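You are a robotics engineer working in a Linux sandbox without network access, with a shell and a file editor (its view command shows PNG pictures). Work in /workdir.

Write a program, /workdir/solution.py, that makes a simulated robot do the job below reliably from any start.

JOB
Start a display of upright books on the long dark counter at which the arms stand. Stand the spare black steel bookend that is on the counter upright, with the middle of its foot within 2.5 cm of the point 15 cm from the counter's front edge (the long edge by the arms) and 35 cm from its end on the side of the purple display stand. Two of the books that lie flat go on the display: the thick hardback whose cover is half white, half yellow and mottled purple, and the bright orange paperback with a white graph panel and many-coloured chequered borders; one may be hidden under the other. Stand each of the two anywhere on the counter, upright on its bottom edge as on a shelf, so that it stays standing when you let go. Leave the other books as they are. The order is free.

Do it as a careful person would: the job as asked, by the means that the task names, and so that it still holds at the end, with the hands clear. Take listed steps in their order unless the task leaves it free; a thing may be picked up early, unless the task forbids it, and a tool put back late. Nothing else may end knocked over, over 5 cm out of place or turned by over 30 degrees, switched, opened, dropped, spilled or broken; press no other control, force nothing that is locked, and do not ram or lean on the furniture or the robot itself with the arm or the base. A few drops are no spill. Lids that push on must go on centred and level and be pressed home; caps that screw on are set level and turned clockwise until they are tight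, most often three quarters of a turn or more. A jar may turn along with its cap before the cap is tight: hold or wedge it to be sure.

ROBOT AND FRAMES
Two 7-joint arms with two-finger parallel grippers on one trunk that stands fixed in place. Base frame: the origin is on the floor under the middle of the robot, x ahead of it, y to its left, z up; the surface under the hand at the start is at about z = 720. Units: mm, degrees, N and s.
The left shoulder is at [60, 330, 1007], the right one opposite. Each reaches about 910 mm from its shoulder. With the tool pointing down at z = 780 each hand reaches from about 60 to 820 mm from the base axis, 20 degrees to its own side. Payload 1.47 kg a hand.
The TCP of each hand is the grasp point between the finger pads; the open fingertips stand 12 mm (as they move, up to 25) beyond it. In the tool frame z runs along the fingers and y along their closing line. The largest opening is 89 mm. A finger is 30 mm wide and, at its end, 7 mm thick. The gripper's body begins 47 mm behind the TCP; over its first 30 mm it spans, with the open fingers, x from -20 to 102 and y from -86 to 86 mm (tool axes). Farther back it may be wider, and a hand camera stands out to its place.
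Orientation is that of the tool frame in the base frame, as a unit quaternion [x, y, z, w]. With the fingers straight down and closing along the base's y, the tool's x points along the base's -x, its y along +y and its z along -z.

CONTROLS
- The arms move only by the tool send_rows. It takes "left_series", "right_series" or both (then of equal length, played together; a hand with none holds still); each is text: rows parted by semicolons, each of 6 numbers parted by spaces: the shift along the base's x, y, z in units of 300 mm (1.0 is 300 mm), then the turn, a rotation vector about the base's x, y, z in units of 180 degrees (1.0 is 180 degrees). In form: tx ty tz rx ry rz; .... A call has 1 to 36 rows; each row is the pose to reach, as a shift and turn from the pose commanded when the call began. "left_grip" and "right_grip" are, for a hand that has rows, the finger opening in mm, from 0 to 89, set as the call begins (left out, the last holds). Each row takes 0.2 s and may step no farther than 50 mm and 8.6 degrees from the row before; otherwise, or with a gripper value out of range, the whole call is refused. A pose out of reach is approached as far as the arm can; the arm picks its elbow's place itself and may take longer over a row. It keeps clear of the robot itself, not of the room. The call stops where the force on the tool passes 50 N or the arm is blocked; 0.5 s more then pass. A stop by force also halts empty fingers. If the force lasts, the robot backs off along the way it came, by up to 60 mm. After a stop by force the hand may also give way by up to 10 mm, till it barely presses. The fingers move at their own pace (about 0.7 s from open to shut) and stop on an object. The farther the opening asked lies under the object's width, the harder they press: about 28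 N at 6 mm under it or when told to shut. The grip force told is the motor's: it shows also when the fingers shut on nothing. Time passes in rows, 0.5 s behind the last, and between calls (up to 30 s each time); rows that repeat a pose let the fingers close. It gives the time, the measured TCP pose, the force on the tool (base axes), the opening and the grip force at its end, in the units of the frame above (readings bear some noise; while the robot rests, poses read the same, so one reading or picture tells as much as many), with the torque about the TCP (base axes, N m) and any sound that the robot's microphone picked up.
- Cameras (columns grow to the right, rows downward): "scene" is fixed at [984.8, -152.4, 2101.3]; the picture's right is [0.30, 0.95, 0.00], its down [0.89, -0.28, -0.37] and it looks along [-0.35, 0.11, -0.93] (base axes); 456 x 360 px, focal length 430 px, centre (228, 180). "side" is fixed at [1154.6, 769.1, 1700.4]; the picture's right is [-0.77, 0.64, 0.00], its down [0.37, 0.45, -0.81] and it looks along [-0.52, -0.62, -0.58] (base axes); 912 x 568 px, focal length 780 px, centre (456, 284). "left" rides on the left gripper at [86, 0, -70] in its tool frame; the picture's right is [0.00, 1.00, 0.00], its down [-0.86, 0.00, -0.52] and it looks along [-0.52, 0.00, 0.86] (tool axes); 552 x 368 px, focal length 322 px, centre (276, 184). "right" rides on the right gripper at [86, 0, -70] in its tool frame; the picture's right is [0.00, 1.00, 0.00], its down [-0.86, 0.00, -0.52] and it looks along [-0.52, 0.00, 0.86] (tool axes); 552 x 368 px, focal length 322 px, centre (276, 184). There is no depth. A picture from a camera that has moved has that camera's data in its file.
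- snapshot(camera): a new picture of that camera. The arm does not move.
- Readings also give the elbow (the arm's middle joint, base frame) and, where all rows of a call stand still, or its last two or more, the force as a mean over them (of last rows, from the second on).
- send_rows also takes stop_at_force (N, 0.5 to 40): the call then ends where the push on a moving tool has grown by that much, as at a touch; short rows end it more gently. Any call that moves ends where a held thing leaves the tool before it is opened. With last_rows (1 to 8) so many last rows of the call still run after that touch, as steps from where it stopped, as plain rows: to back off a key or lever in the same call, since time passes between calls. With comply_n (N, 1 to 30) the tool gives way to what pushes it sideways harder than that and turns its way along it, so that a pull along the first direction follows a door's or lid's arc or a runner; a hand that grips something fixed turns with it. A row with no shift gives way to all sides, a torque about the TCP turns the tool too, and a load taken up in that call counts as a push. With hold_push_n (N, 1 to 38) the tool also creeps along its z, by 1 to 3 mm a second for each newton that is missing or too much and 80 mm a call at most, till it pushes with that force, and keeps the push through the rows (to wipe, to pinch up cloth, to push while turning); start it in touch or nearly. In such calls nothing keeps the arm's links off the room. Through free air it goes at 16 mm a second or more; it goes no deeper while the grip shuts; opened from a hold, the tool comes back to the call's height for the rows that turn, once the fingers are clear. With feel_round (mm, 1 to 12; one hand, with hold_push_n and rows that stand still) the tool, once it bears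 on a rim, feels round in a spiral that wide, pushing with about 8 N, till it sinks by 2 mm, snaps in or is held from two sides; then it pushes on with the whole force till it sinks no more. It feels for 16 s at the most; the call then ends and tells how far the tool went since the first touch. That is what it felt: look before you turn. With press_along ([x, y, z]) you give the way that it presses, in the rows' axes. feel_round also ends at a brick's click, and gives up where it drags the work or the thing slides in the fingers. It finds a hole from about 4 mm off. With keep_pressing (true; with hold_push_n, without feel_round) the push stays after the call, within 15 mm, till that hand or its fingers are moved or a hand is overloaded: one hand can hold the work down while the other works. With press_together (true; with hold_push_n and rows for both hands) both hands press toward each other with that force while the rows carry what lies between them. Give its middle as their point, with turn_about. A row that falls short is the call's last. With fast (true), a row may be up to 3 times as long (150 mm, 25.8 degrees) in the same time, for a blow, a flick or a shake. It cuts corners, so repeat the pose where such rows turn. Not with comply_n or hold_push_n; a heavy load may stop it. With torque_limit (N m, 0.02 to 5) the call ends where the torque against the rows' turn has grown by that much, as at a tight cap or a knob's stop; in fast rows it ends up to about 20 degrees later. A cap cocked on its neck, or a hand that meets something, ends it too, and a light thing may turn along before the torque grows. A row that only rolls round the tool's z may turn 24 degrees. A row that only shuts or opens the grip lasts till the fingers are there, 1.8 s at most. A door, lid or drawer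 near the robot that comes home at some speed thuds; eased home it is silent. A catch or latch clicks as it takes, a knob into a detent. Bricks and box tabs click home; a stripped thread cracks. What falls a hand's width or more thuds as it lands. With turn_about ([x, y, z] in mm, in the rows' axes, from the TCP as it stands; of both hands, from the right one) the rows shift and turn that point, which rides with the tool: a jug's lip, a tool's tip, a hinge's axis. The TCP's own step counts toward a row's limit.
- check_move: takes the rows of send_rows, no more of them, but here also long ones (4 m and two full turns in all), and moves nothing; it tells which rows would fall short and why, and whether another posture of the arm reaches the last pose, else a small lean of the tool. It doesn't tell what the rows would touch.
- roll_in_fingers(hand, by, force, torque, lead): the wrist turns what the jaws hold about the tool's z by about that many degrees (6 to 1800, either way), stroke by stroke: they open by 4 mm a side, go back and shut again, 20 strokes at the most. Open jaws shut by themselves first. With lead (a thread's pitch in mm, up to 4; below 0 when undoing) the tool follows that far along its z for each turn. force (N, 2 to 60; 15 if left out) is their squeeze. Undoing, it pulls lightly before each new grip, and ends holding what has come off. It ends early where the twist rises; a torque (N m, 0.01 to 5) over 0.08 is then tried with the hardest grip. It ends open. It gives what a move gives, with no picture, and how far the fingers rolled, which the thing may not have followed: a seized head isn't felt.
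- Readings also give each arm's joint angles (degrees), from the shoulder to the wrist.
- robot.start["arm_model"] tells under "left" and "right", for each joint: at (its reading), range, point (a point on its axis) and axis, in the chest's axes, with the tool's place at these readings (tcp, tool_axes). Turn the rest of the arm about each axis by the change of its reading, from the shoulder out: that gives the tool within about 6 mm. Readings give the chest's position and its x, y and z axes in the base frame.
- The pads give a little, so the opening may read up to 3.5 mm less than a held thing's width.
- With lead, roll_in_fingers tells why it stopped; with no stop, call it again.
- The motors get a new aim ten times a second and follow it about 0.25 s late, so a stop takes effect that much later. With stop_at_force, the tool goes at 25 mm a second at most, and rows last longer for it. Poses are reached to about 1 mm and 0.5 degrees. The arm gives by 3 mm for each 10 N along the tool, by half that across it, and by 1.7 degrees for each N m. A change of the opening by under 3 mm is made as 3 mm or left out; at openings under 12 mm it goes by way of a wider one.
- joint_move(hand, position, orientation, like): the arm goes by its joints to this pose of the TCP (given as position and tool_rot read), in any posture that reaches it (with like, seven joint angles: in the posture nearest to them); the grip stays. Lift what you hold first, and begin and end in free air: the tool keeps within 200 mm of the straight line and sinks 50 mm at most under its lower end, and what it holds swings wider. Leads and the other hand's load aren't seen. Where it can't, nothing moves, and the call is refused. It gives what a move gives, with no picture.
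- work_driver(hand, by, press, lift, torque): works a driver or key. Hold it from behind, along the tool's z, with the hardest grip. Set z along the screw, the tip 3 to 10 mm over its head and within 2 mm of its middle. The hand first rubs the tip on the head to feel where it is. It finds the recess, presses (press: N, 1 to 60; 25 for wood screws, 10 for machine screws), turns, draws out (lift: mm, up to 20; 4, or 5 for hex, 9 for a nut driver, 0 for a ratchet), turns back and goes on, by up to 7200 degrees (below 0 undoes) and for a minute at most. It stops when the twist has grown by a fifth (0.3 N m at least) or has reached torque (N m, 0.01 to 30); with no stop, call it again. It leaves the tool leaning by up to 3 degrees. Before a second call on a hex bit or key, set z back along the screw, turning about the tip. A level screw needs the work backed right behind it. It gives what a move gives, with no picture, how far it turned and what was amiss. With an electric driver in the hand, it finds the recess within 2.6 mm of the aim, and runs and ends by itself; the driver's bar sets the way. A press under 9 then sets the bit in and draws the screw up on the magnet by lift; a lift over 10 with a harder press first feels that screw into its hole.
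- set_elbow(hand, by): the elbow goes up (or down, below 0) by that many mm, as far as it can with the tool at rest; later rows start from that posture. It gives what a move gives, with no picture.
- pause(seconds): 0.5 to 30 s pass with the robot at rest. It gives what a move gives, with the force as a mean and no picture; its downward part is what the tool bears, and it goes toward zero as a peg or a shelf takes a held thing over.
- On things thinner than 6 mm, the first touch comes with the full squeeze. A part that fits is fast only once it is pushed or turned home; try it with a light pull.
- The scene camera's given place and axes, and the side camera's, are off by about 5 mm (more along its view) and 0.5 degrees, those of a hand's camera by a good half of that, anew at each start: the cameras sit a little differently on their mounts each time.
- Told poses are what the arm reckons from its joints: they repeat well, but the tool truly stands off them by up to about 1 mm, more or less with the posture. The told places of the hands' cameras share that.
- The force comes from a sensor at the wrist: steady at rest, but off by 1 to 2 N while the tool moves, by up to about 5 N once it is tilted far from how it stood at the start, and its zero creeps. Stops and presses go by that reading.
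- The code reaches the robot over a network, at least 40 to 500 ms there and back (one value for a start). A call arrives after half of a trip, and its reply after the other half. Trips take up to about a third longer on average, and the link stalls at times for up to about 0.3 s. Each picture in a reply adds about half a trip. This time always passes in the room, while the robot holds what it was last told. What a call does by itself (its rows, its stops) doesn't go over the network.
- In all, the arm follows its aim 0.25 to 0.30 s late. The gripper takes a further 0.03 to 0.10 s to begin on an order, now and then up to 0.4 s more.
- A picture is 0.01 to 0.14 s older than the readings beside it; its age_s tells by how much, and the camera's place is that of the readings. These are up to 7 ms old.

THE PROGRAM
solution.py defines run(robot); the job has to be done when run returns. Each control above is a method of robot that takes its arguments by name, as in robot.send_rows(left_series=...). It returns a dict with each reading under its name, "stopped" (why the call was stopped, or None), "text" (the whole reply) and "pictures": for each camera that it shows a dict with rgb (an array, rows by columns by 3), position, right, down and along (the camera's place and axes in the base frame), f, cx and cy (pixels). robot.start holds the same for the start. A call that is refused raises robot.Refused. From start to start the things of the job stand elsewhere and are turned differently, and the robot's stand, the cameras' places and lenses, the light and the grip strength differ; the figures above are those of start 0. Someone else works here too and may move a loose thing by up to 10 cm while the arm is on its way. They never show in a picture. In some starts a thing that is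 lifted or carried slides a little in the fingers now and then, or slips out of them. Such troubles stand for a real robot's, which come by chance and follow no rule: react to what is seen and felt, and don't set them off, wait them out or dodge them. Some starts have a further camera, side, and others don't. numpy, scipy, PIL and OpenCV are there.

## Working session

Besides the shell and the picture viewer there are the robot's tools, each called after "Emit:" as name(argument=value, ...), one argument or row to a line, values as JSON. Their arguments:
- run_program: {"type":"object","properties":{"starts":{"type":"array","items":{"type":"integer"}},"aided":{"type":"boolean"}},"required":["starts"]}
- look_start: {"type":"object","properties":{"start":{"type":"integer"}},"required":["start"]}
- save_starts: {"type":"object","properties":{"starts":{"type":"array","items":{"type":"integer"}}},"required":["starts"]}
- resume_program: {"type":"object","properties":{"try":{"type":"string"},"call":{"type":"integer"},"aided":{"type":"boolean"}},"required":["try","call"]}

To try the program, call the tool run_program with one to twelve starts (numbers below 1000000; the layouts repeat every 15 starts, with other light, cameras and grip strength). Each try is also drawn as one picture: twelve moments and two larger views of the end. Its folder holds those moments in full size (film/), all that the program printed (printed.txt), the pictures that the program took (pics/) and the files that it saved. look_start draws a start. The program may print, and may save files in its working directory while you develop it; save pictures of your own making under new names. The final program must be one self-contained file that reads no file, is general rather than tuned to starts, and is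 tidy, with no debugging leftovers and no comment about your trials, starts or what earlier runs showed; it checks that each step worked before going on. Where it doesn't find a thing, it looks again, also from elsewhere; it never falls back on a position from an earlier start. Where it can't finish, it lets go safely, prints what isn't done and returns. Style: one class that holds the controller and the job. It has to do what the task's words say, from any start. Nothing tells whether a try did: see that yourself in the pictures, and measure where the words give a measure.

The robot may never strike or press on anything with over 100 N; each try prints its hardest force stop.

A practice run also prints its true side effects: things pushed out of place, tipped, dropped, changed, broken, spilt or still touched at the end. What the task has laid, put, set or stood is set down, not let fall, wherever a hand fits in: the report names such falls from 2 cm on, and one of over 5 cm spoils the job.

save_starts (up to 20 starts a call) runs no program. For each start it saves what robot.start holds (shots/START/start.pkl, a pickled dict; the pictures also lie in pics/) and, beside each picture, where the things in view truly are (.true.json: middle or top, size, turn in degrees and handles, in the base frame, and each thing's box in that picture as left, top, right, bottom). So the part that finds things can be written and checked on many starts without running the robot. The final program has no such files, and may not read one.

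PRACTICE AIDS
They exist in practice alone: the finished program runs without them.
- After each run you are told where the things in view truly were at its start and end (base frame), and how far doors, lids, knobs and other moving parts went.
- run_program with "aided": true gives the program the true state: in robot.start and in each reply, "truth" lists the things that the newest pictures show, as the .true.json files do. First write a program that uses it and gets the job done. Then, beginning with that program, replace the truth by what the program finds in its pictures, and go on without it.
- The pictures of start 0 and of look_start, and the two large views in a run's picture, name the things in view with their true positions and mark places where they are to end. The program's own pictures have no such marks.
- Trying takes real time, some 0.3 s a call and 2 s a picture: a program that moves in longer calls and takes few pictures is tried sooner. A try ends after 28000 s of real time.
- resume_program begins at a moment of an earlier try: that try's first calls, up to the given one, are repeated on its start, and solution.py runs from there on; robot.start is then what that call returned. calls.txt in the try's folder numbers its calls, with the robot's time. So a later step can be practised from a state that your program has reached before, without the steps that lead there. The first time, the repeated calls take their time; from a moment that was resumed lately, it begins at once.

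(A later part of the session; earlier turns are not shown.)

View /workdir/v/scene0.png

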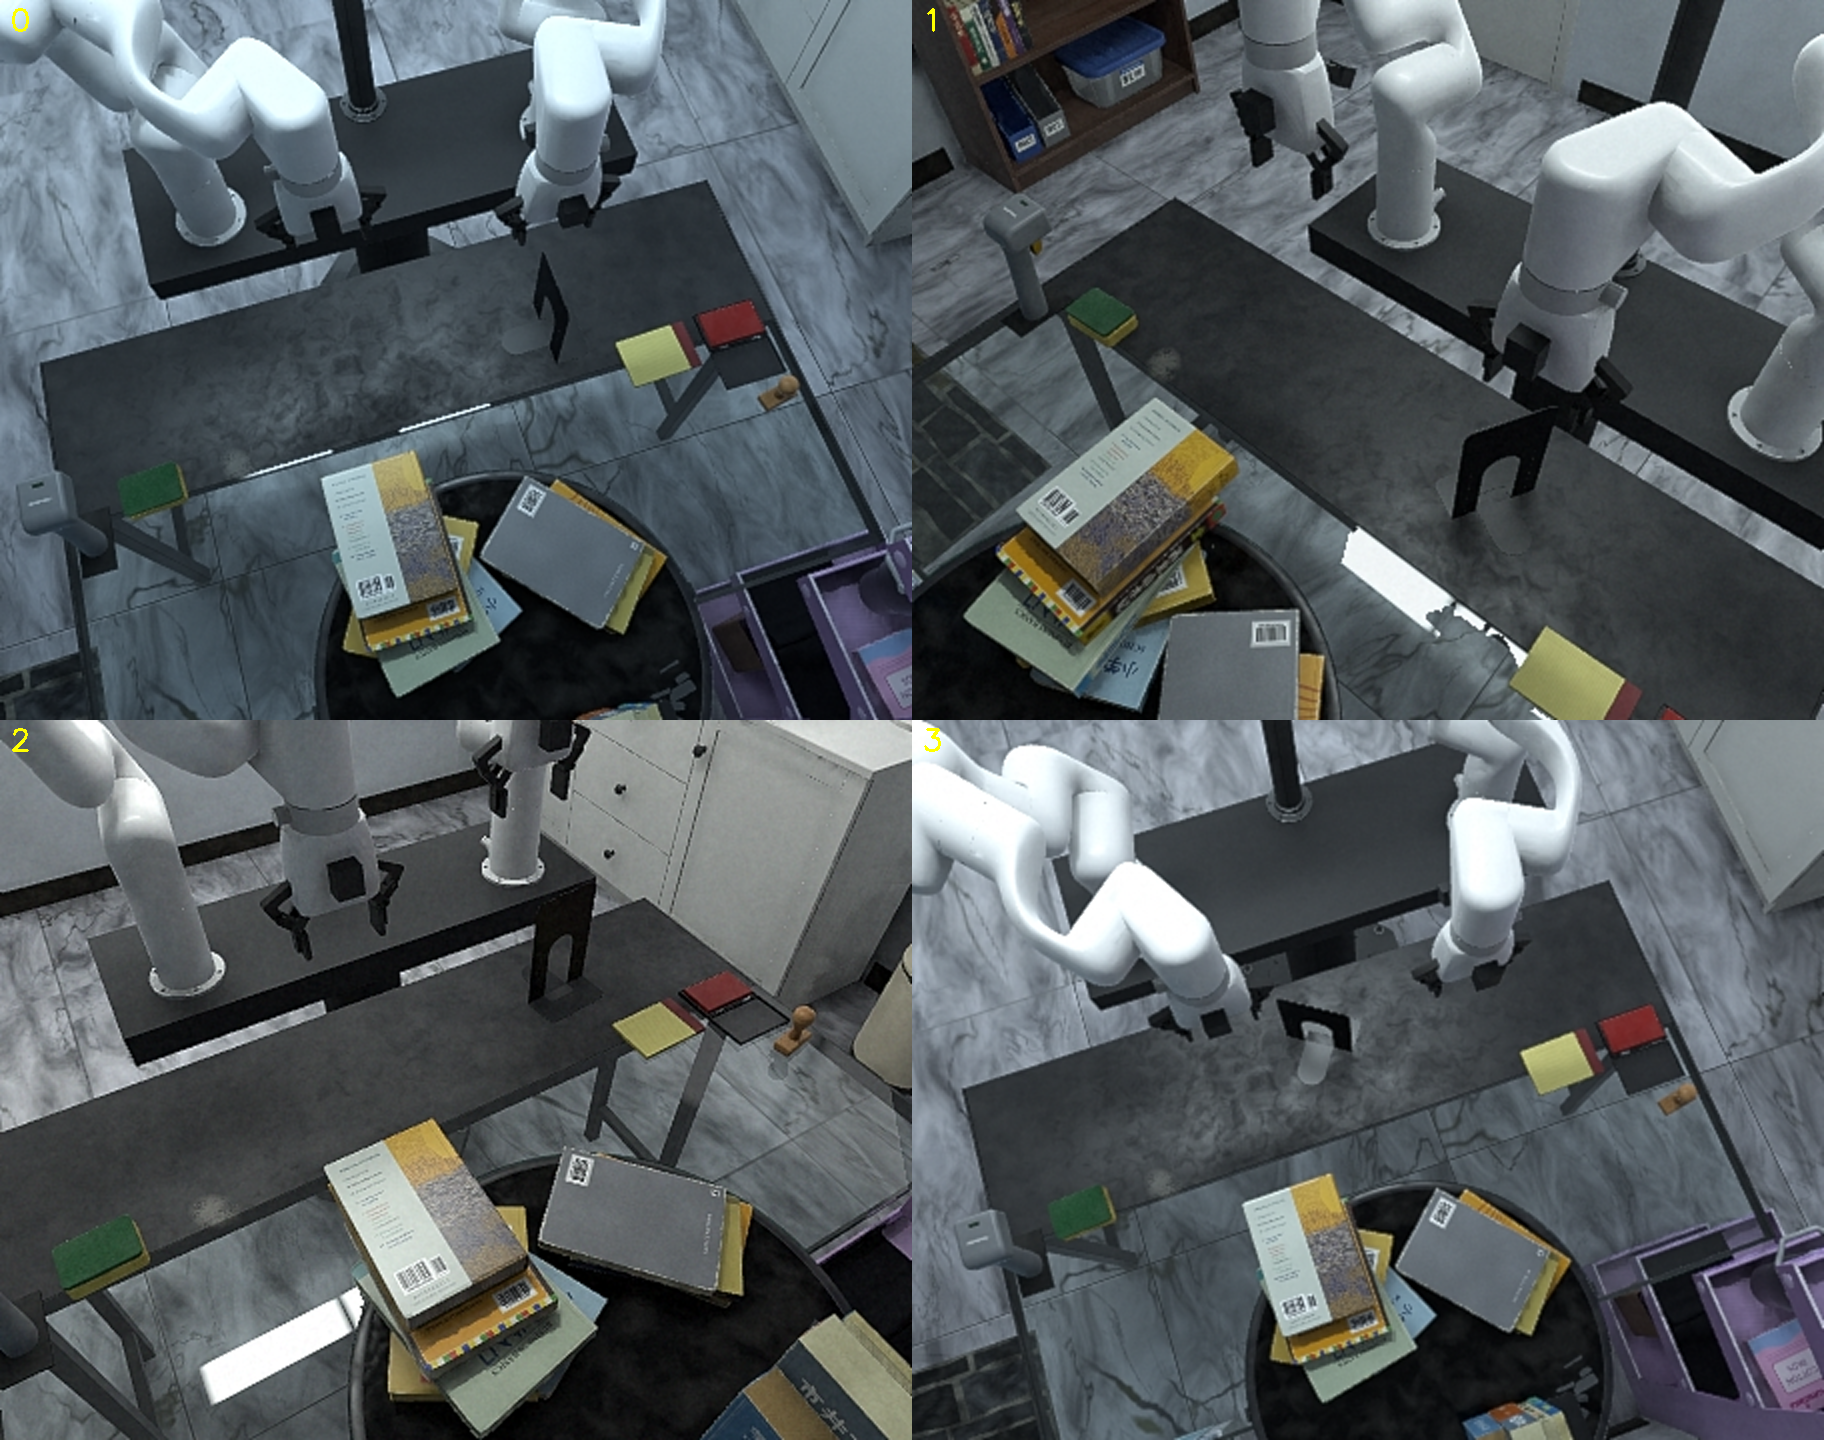

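View /workdir/v/scene1.png

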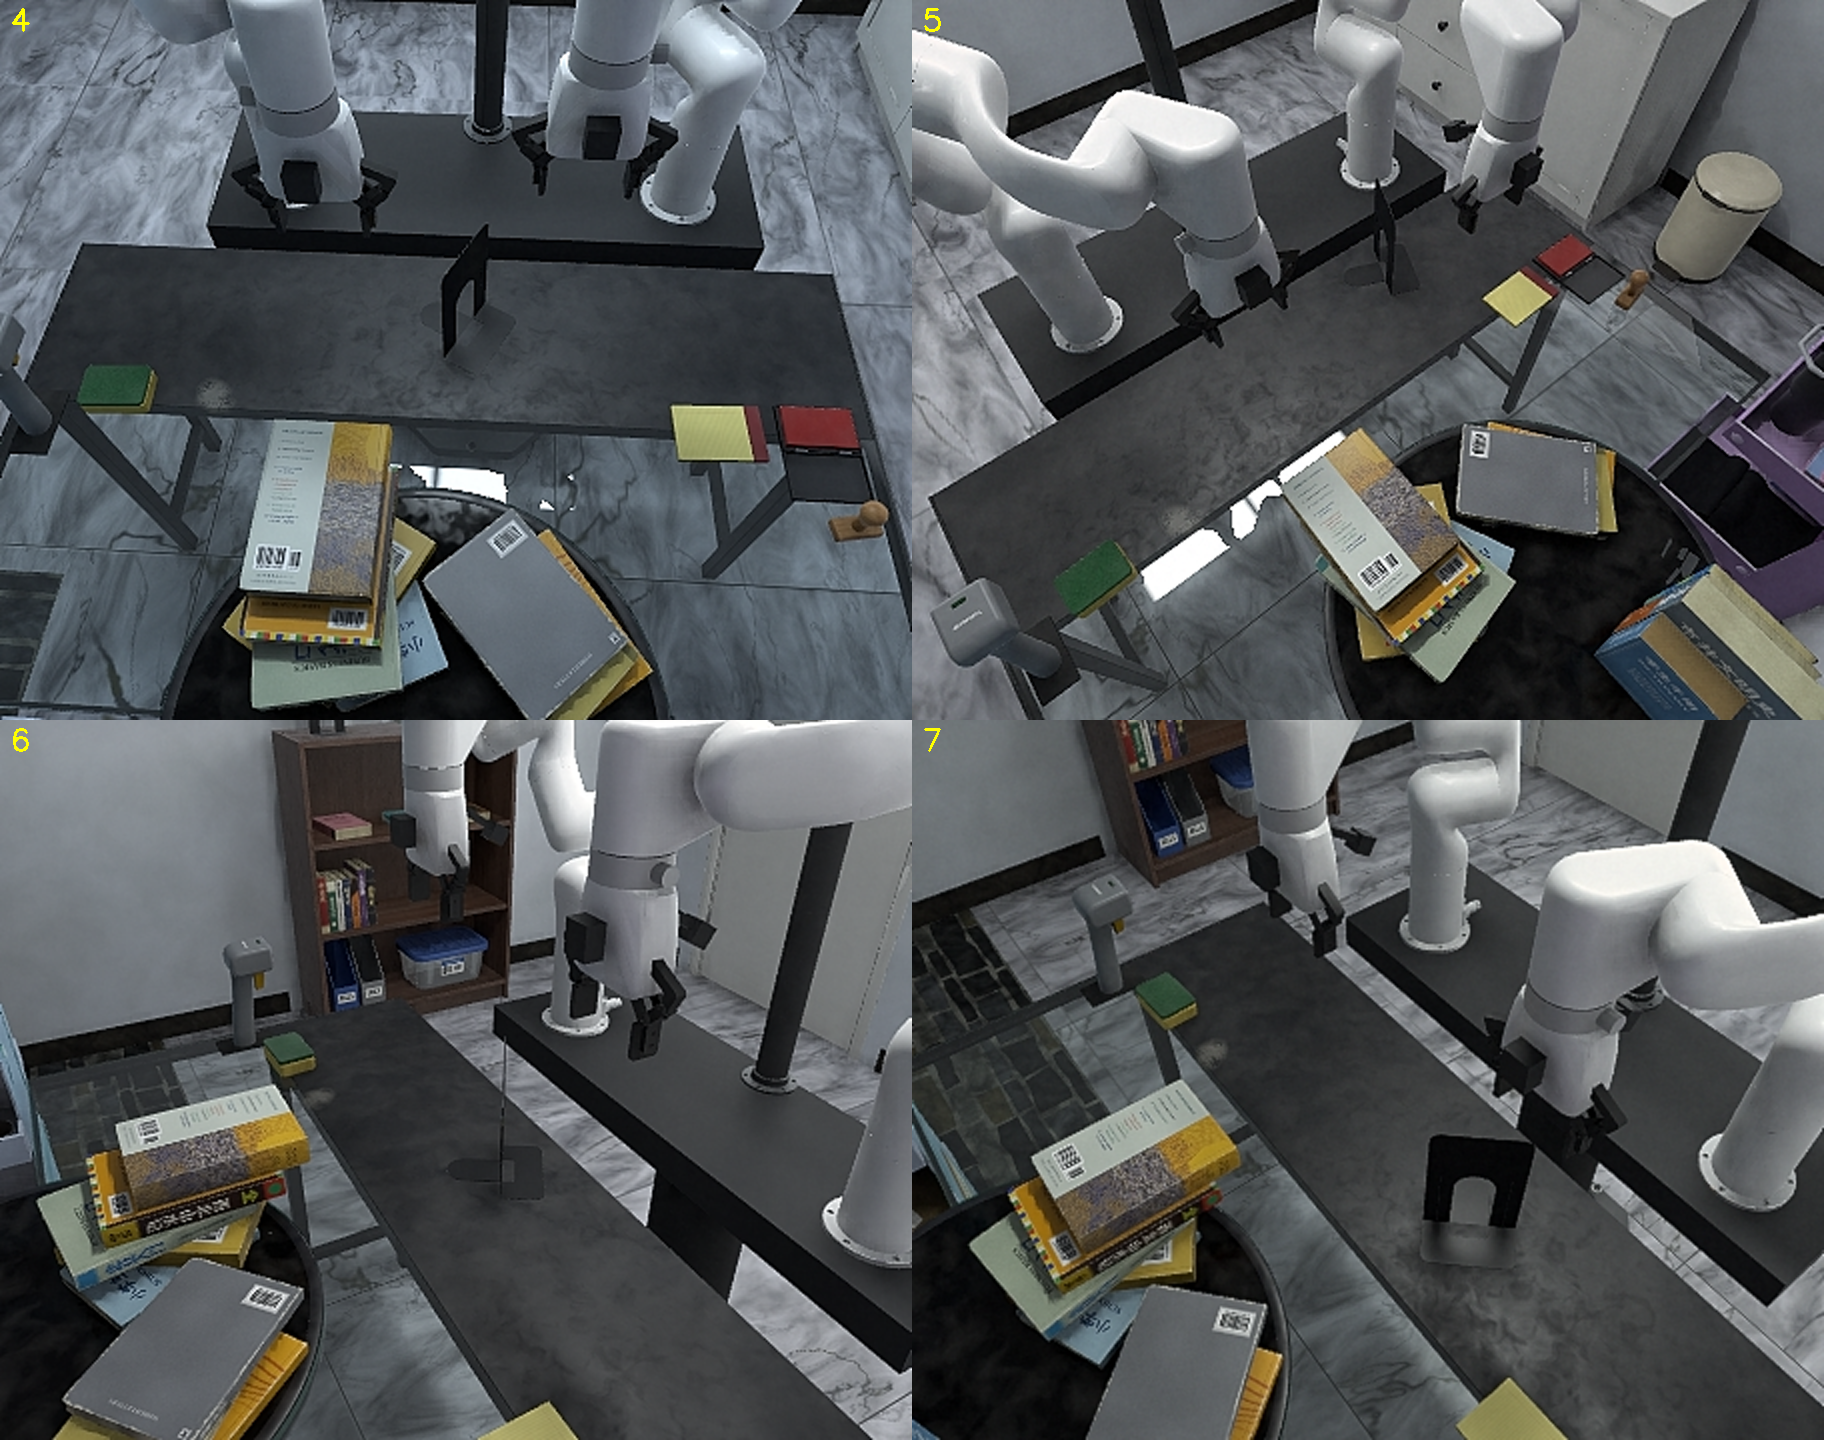

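View /workdir/v/scene2.png

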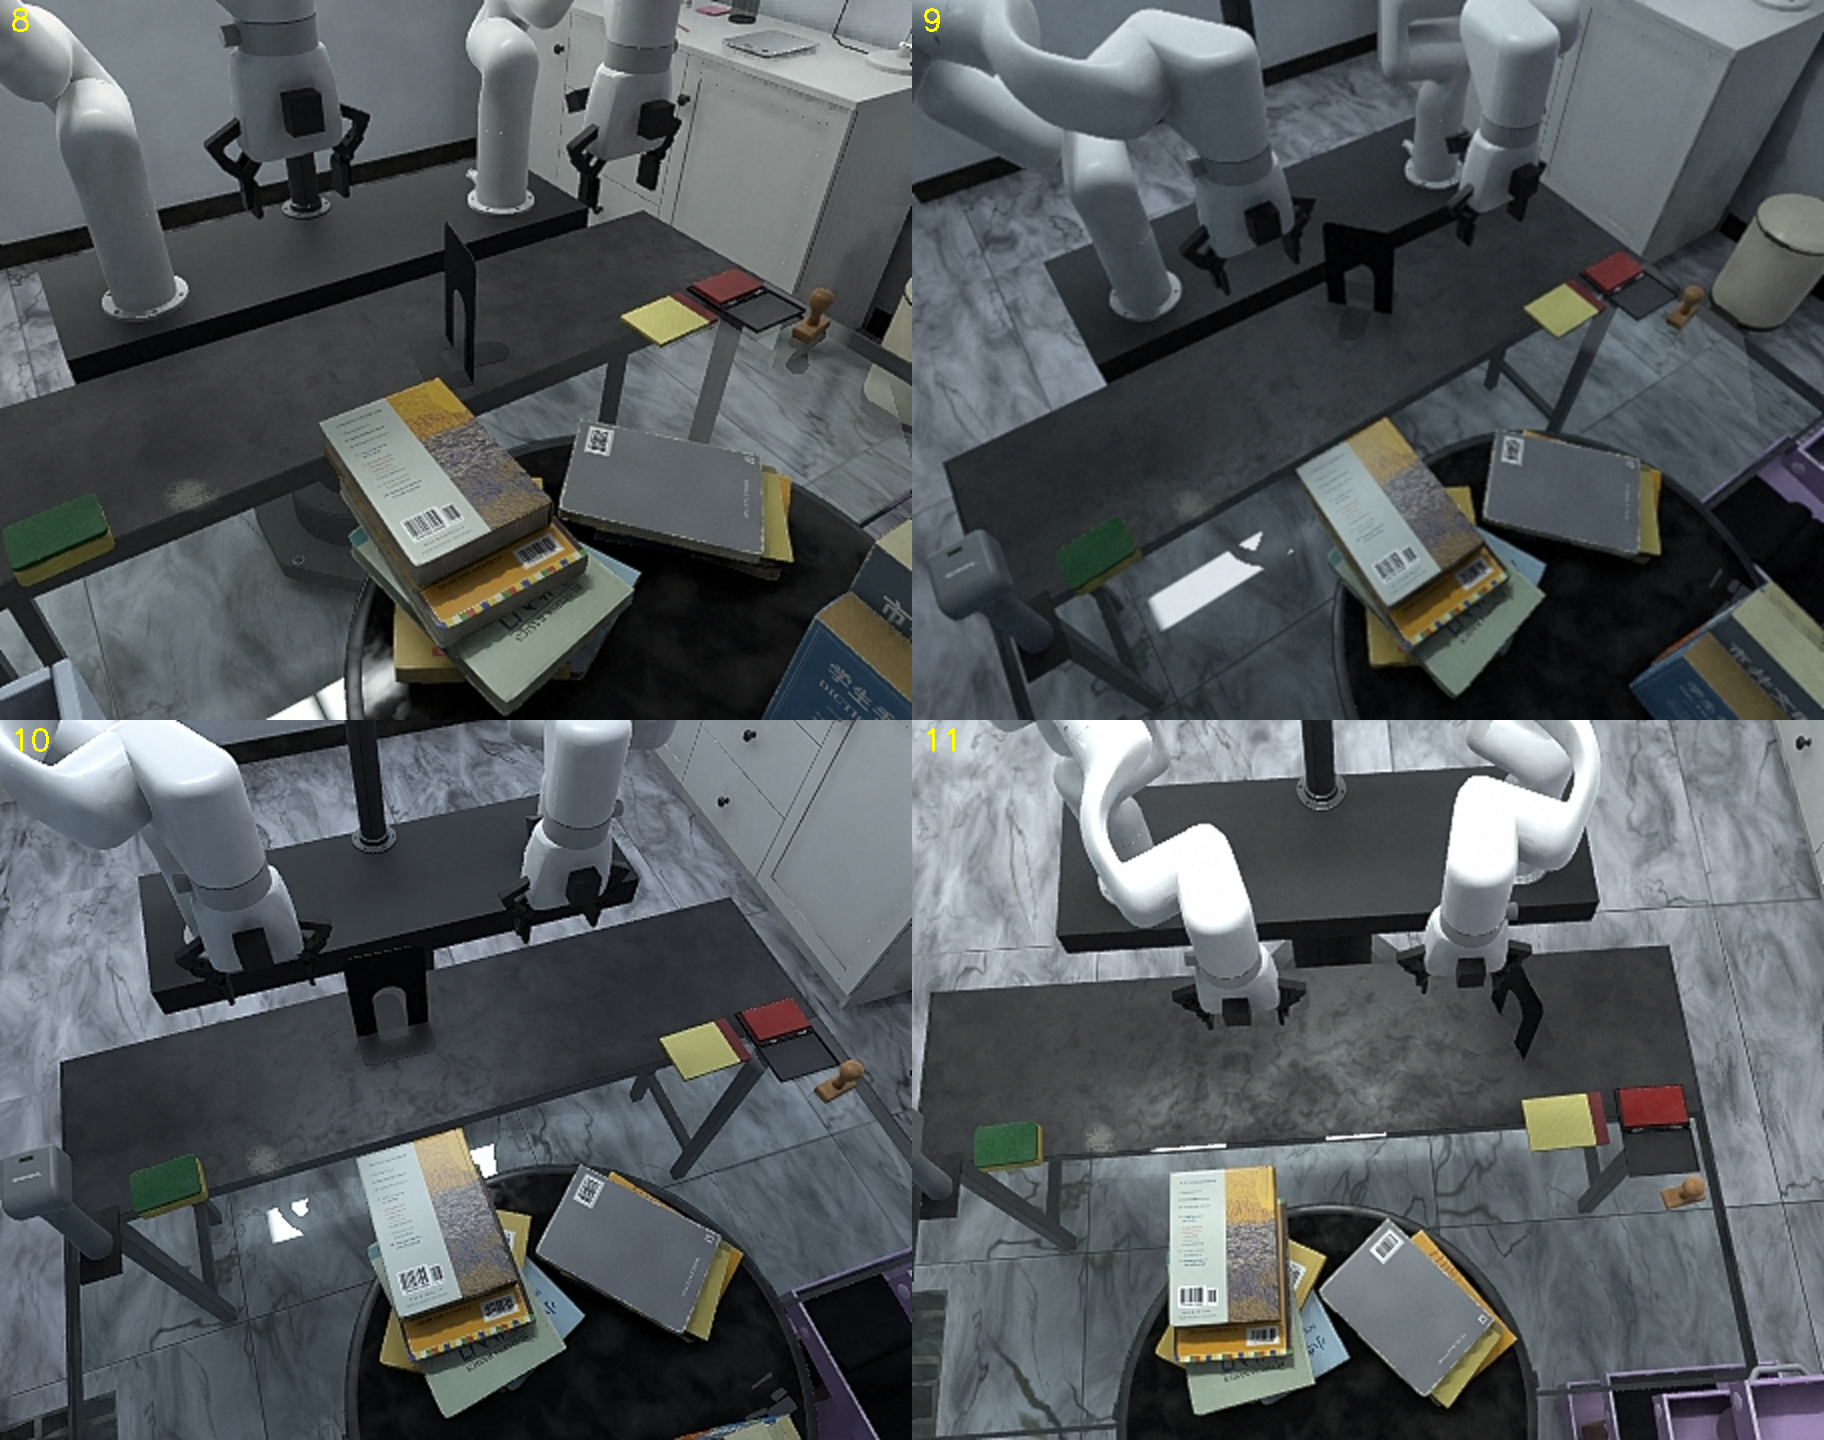

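View /workdir/v/scene3.png

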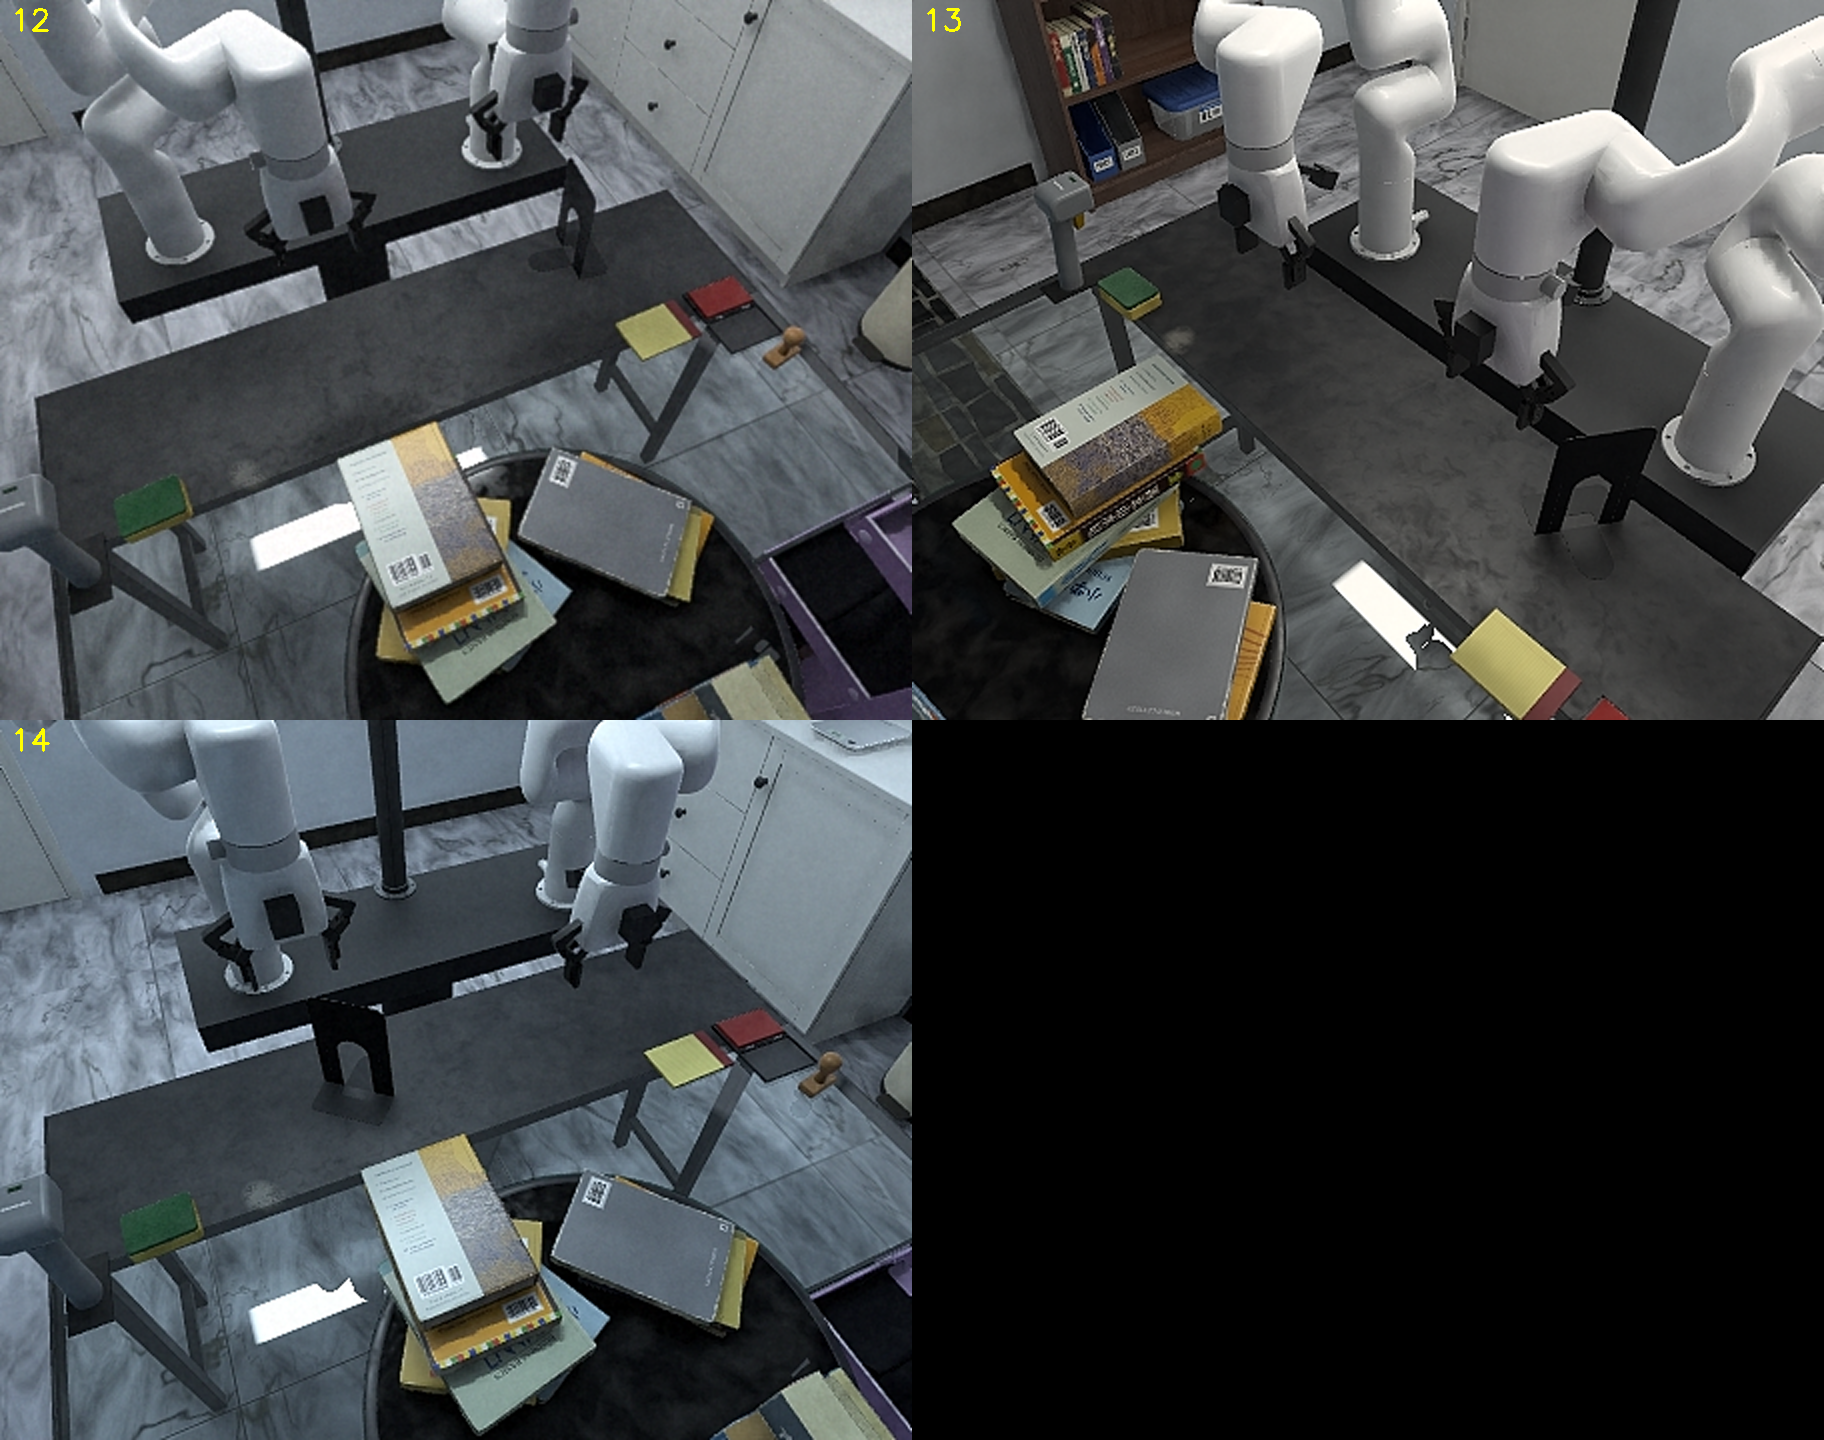

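```bash
cd /workdir; cat > kin.py <<'EOF'
import pickle, numpy as np
from scipy.spatial.transform import Rotation as Rot
from scipy.optimize import least_squares
d=pickle.load(open('/workdir/shots/0/start.pkl','rb'))
CH=np.array(d['chest position'])
def fk(hand,q,model=d['arm_model']):
    m=model[hand]; R=np.eye(3); t=np.zeros(3); pts=[]; axs=[]
    for i in range(7):
        p=np.array(m['point'][i]); a=np.array(m['axis'][i]); a/=np.linalg.norm(a)
        pts.append(R@p+t+CH); axs.append(R@a)
        Ri=Rot.from_rotvec(a*np.radians(q[i]-m['at'][i])).as_matrix()
        t=t+R@(p-Ri@p); R=R@Ri
    return R@np.array(m['tcp'])+t+CH, R@np.array(m['tool_axes']).T, np.array(pts), np.array(axs)
def ik(hand,p,R,q0,w=0.002):
    m=d['arm_model'][hand]; lo,hi=np.array(m['range']).T
    def f(q):
        pp,RR,_,_=fk(hand,q)
        return np.r_[pp-p,300*Rot.from_matrix(RR@R.T).as_rotvec(),w*(q-q0)]
    r=least_squares(f,np.clip(q0,lo+1,hi-1),bounds=(lo,hi))
    return r.x,np.linalg.norm(r.fun[:6])
if __name__=='__main__':
    np.set_printoptions(precision=0,suppress=True,linewidth=200)
    rng=np.random.default_rng(0)
    for s in (1,-1):
        R=np.array([[0,s,0],[0,0,s],[1,0,0]],float).T
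        for k in range(8):
            q0=np.array(d['right_joint angles'])+(rng.normal(size=7)*40 if k else 0)
            q,e=ik('right',np.array([680,-170,797.]),R,q0)
            print(s,q,round(e,1),*fk('right',q)[2][[3,4,6]])
EOF
python3 kin.py
python3 -c "
import pickle,numpy as np,cv2
ims=[]
for s in (1,3,5,7,10,14):
    d=pickle.load(open(f'shots/{s}/start.pkl','rb'))['pictures']
    im=np.vstack([d['left']['rgb'],d['right']['rgb']]).copy()
    cv2.putText(im,str(s),(10,30),0,1,(255,255,0),2)
    ims.append(im)
cv2.imwrite(f'v/hand.png',np.vstack([np.hstack(ims[:3]),np.hstack(ims[3:])])[:,:,::-1])
"
```

```text
1 [ 38.  72. -17. 105.  32. -79. -78.] 0.0 [ 301. -161. 1047.] [ 433. -185.  723.] [ 530. -170.  797.]
1 [  19.   44.    3.  122. -158.   77.   83.] 0.0 [ 286. -249. 1183.] [ 433. -180.  872.] [ 530. -170.  797.]
1 [ 153. -108. -112.  103.  -25.  -84. -164.] 0.0 [ 326. -408.  898.] [433. -97. 776.] [ 530. -170.  797.]
1 [ -85. -116.  101.  103.  175.    9. -148.] 55.1 [ 90. -68. 870.] [436. -72. 812.] [ 532. -145.  838.]
1 [ 36.  72. -14. 105.  31. -80. -81.] 0.0 [ 306. -169. 1049.] [ 433. -182.  722.] [ 530. -170.  797.]
1 [ 49.  77. -29. 107.  38. -73. -67.] 0.0 [ 273. -124. 1030.] [ 433. -199.  727.] [ 530. -170.  797.]
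1 [ 53.  79. -34. 107.  40. -70. -63.] 0.0 [ 261. -111. 1021.] [ 433. -205.  729.] [ 530. -170.  797.]
1 [  96.  118.  -78.  107. -155.   15. -175.] 17.3 [ 85. -72. 860.] [432. -94. 811.] [ 529. -170.  812.]
-1 [  46.   47.  -23.  120. -149.   69.  -83.] 0.0 [ 247. -166. 1170.] [ 433. -161.  872.] [ 530. -170.  797.]
-1 [  73.   64.  -49.  117. -139.   53.  -64.] 0.0 [ 182.  -76. 1103.] [ 433. -137.  865.] [ 530. -170.  797.]
-1 [  74.   67.  -51.  117. -139.   52.  -62.] 0.0 [ 175.  -70. 1093.] [ 433. -134.  864.] [ 530. -170.  797.]
-1 [ -33.   66.   50.  123.  175.   84. -134.] 0.0 [ 318. -449. 1095.] [ 433. -223.  852.] [ 530. -170.  797.]
-1 [  47.   48.  -24.  120. -149.   68.  -83.] 0.0 [ 245. -162. 1169.] [ 433. -160.  872.] [ 530. -170.  797.]
-1 [  28.   44.   -5.  121. -155.   75.  -93.] 0.0 [ 275. -222. 1182.] [ 433. -174.  873.] [ 530. -170.  797.]
-1 [  15.   44.    7.  122. -160.   78.  -99.] 0.0 [ 290. -261. 1183.] [ 433. -182.  872.] [ 530. -170.  797.]
-1 [  60.   54.  -37.  119. -144.   62.  -74.] 0.0 [ 217. -118. 1145.] [ 433. -149.  870.] [ 530. -170.  797.]
```

View /workdir/v/hand.png

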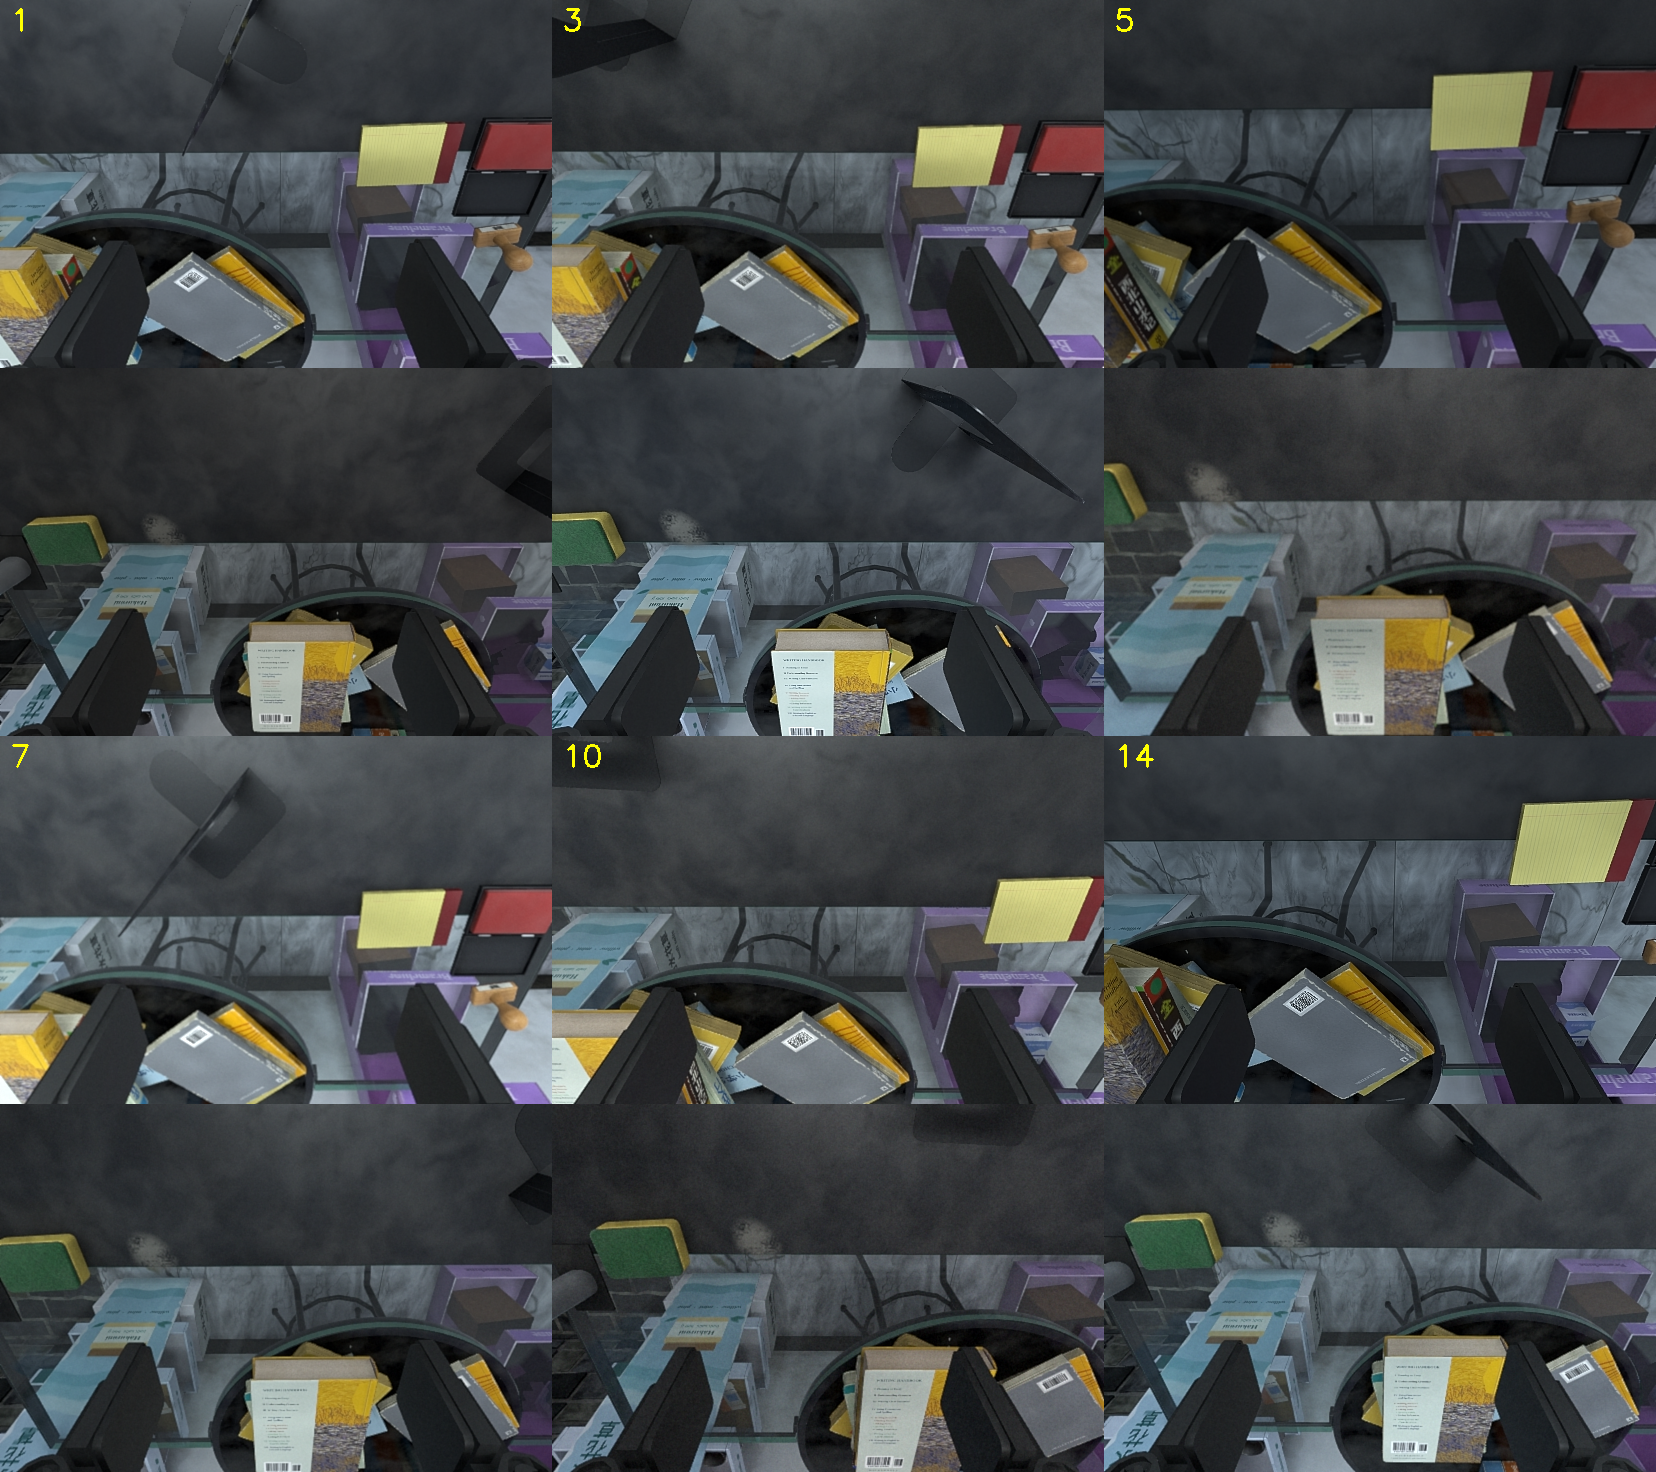

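```bash
cd /workdir; cat > base_exp.py <<'EOF'
import numpy as np, pickle, cv2
from scipy.spatial.transform import Rotation as Rot
np.set_printoptions(precision=1,suppress=True,linewidth=200)
def Rz(a): return Rot.from_euler('z',a,degrees=True).as_matrix()
def Ry(a): return Rot.from_euler('y',a,degrees=True).as_matrix()
def Rx(a): return Rot.from_euler('x',a,degrees=True).as_matrix()
DOWN=np.diag([-1.,1,-1])
class X:
    def __init__(s,robot):
        s.robot=robot; s.r=robot.start; s.truth={}; s.n=0; s.up(s.r)
    def up(s,r):
        s.r=r
        t=r.get('truth')
        if t:
            for th in (t['things'] if isinstance(t,dict) else t): s.truth[th['name']]=th
        return r
    def pose(s,h): return np.array(s.r[h+'_position']),Rot.from_quat(s.r[h+'_tool_rot']).as_matrix()
    def log(s,h,tag=''):
        r=s.r
        print(tag,h,'t',r['time_s'],r[h+'_position'],'z',s.pose(h)[1][:,2].round(3).tolist(),'F',r[h+'_contact_force'],'T',r[h+'_wrist_torque'],'gap',r[h+'_finger_gap'],r[h+'_grasp_force'],'q',r[h+'_joint angles'],r['stopped'],list(r.get('pictures',{})),r.get('sound',''))
    def move(s,h,p=None,R=None,grip=None,v=40,w=7,tag='',**kw):
        p0,R0=s.pose(h)
        p=p0 if p is None else np.array(p,float); R=R0 if R is None else R
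        rv=Rot.from_matrix(R@R0.T).as_rotvec(degrees=True); d=p-p0
        n=int(np.ceil(max(np.linalg.norm(d)/v,np.linalg.norm(rv)/w,1)))
        k=int(np.ceil(n/36)); m=int(np.ceil(n/k))
        for j in range(k):
            rows=';'.join(' '.join('%.5f'%x for x in np.r_[d/300,rv/180]*(i+1)/m/k) for i in range(m))
            a={h+'_series':rows}
            if grip is not None: a[h+'_grip']=grip
            s.up(s.robot.send_rows(**a,**kw))
            if s.r['stopped']: break
        s.log(h,tag)
        return s.r
    def grip(s,h,g,n=5):
        s.up(s.robot.send_rows(**{h+'_series':';'.join(['0 0 0 0 0 0']*n),h+'_grip':g})); s.log(h,'grip')
    def jm(s,h,p,R,like=None):
        a=dict(hand=h,position=list(map(float,p)),orientation=Rot.from_matrix(R).as_quat().tolist())
        if like is not None: a['like']=list(map(float,like))
        s.up(s.robot.joint_move(**a)); s.log(h,'jm')
    def snap(s,c,tag=''):
        r=s.up(s.robot.snapshot(camera=c)); s.n+=1
        pickle.dump((r['pictures'][c],s.truth,{k:v for k,v in r.items() if k!='pictures'}),open('snap_%02d_%s%s.pkl'%(s.n,c,tag),'wb'))
        return r['pictures'][c]
EOF
cat > e1.py <<'EOF'
def run(robot):
    s=X(robot)
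    print(robot.start.keys()); print(robot.start.get('truth'))
    b=s.truth['spare bookend']; c=np.array(b['centre'])
    s.move('left',[c[0]-60,c[1],1080],DOWN)
    print(s.r['text']); print(s.r.keys())
    s.snap('left'); print(s.r['text'])
    s.move('left',[c[0]-60,c[1]+180,1000],DOWN)
    s.snap('left')
    s.move('left',[c[0],c[1]+120,1000],Rz(-90)@DOWN)
    s.snap('left')
    s.move('left',[c[0],c[1]+0,1000],DOWN,grip=50)
    s.snap('left')
    s.move('left',[c[0],c[1]+10,895],DOWN,v=20)
    s.snap('left')
    s.grip('left',0)
    s.snap('left')
    s.move('left',[c[0],c[1]+10,920],DOWN,v=10)
    s.snap('left')
    s.move('left',[394.5,215+10,920],DOWN,v=20)
    s.move('left',[394.5,215+10,885],DOWN,v=4,stop_at_force=4)
    s.grip('left',50)
    s.move('left',[394.5,215+10,1050],DOWN,v=30)
    s.move('left',[394.5,400,1100],DOWN,v=30,grip=89)
    H=np.array([[0,-1,0],[0,0,-1],[1,0,0]],float).T
    s.move('right',[560,-175,1080],DOWN)
    s.snap('right')
    s.move('right',[640,-175,1080],Ry(-20)@DOWN)
    s.snap('right')
    s.jm('right',[560,-175,1000],H,like=[28,44,-5,121,-155,75,-93])
    s.snap('right'); s.snap('side')
    s.move('right',[560,-175,831],H,grip=60)
    s.snap('right'); s.snap('side')
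    s.move('right',[640,-175,831],H,v=10,stop_at_force=5)
    s.snap('right'); s.snap('side')
    s.grip('right',0)
    s.snap('right')
    s.move('right',[640,-175,841],H,v=3)
    s.move('right',[640,-175,851],H,v=3)
    s.move('right',[640,-175,871],H,v=3)
    s.move('right',[640,-175,900],H,v=5)
    s.snap('right'); s.snap('side')
    print(s.truth)
EOF
cat base_exp.py e1.py > solution.py
```

```text
(no output)
```

Emit:
run_program(
  starts=[0],
  aided=true,
)

```text
start 0: the program crashed; ended at 1 s after 2 calls; force stops 0; side effects: none; picture: runs/002_start0/film.png
truly, at the start (base frame, mm): spare bookend middle [450.0, 169.0, 817.0], turned -90.0 degrees; table top top [597.0, -50.0, 720.0], turned -90.0 degrees; writing handbook hardback middle [729.0, -175.0, 821.0], turned 90.0 degrees; highland journeys paperback middle [770.0, -170.0, 790.0], turned 90.0 degrees; slip pad middle [548.0, 350.0, 724.0], turned 2.0 degrees; back half of the writing handbook hardback middle [729.0, -175.0, 840.0], turned to -0.0 degrees (shut 0.0, open 178.0)
truly, at the end (base frame, mm): spare bookend middle [450.0, 169.0, 817.0], turned -90.0 degrees; table top top [597.0, -50.0, 720.0], turned -90.0 degrees; writing handbook hardback middle [729.0, -175.0, 821.0], turned 90.0 degrees; highland journeys paperback middle [770.0, -170.0, 790.0], turned 90.0 degrees; slip pad middle [548.0, 350.0, 724.0], turned 2.0 degrees; back half of the writing handbook hardback middle [729.0, -175.0, 840.0], turned to -0.0 degrees (shut 0.0, open 178.0)
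truly, parts that move: back half of the writing handbook hardback turns from 0 (shut) to 178 (open) degrees: -0 at the start, -0 to -0 on the way, -0 at the end
_top_z': [783.0, 797.0]}, {'name': 'slip pad', 'centre': [548.0, 350.0, 724.0], 'size': [85.0, 125.0, 8.0], 'yaw': 2.0, 'tilt': 0, 'foot_top_z': [720.0, 728.0]}, {'name': 'back half of the writing handbook hardback', 'centre': [729.0, -175.0, 840.0], 'handles': [[729.0, -249.0, 840.0]], 'moves': 'turns', 'axis': [-1.0, 0.0, 0.0], 'pivot': [729.0, -101.0, 831.0], 'now': -0.0, 'shut_open': [0.0, 178.0]}]
 left t 1.2 [389.4, 168.8, 1079.9] z [0.004, -0.002, -1.0] F [0.0, 0.2, 0.1] T [-0.02, 0.0, 0.0] gap 88.7 0.1 q [40.0, -22.3, -11.2, 119.9, -4.3, 81.8, -149.7] None [] 
time_s: 1.2
left_position: [389.4, 168.8, 1079.9]
left_tool_rot: [0.0, 1.0, -0.001, 0.002]
left_contact_force: [0.0, 0.2, 0.1]
left_wrist_torque: [-0.02, 0.0, 0.0]
left_finger_gap: 88.7
left_grasp_force: 0.1
left_joint angles: [40.0, -22.3, -11.2, 119.9, -4.3, 81.8, -149.7]
left_elbow: [17.9, 379.0, 1297.8]
right_position: [366.0, -138.7, 1080.1]
right_tool_rot: [0.0, 1.0, 0.0, -0.001]
right_contact_force: [0.1, -0.1, -0.2]
right_wrist_torque: [0.01, 0.02, 0.0]
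right_finger_gap: 88.7
right_grasp_force: 0.0
right_joint angles: [60.1, -24.9, -22.1, 120.4, -9.1, 83.0, -138.9]
right_elbow: [38.2, -409.1, 1293.0]
left joints allow a turn about the tool's z of: [30.0, -360.0]
chest position: [-0.1, -0.1, 1006.9]
chest axes: [[1.0, 0.0, 0.0], [0.0, 1.0, 0.0], [0.0, 0.0, 1.0]]
dict_keys(['stopped', 'text', 'time_s', 'left_position', 'left_tool_rot', 'left_contact_force', 'left_wrist_torque', 'left_finger_gap', 'left_grasp_force', 'left_joint angles', 'left_elbow', 'right_position', 'right_tool_rot', 'right_contact_force', 'right_wrist_torque', 'right_finger_gap', 'right_grasp_force', 'right_joint angles', 'right_elbow', "left joints allow a turn about the tool's z of", 'chest position', 'chest axes', 'truth', 'pictures'])
taken
Traceback (most recent call last):
  File "solution.py", line 52, in run
    s.move('left',[c[0]-60,c[1]+180,1000],DOWN)
    ~~~~~~^^^^^^^^^^^^^^^^^^^^^^^^^^^^^^^^^^^^^
  File "solution.py", line 22, in move
    p0,R0=s.pose(h)
          ~~~~~~^^^
  File "solution.py", line 17, in pose
    def pose(s,h): return np.array(s.r[h+'_position']),Rot.from_quat(s.r[h+'_tool_rot']).as_matrix()
                                   ~~~^^^^^^^^^^^^^^^
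KeyError: 'left_position'
```

```bash
cd /workdir; python3 - <<'EOF'
s=open('base_exp.py').read()
s=s.replace("        s.r=r\n        t=r.get","        if 'left_position' in r: s.r=r\n        t=r.get")
s=s.replace("{k:v for k,v in r.items() if k!='pictures'}","{k:v for k,v in s.r.items() if k!='pictures'}")
open('base_exp.py','w').write(s)
EOF
sed -i "s/print(robot.start.keys()); print(robot.start.get('truth'))//; s/print(s.r\['text'\]); print(s.r.keys())//; s/; print(s.r\['text'\])//; s/    print(s.truth)//" e1.py
cat base_exp.py e1.py > solution.py
```

```text
(no output)
```

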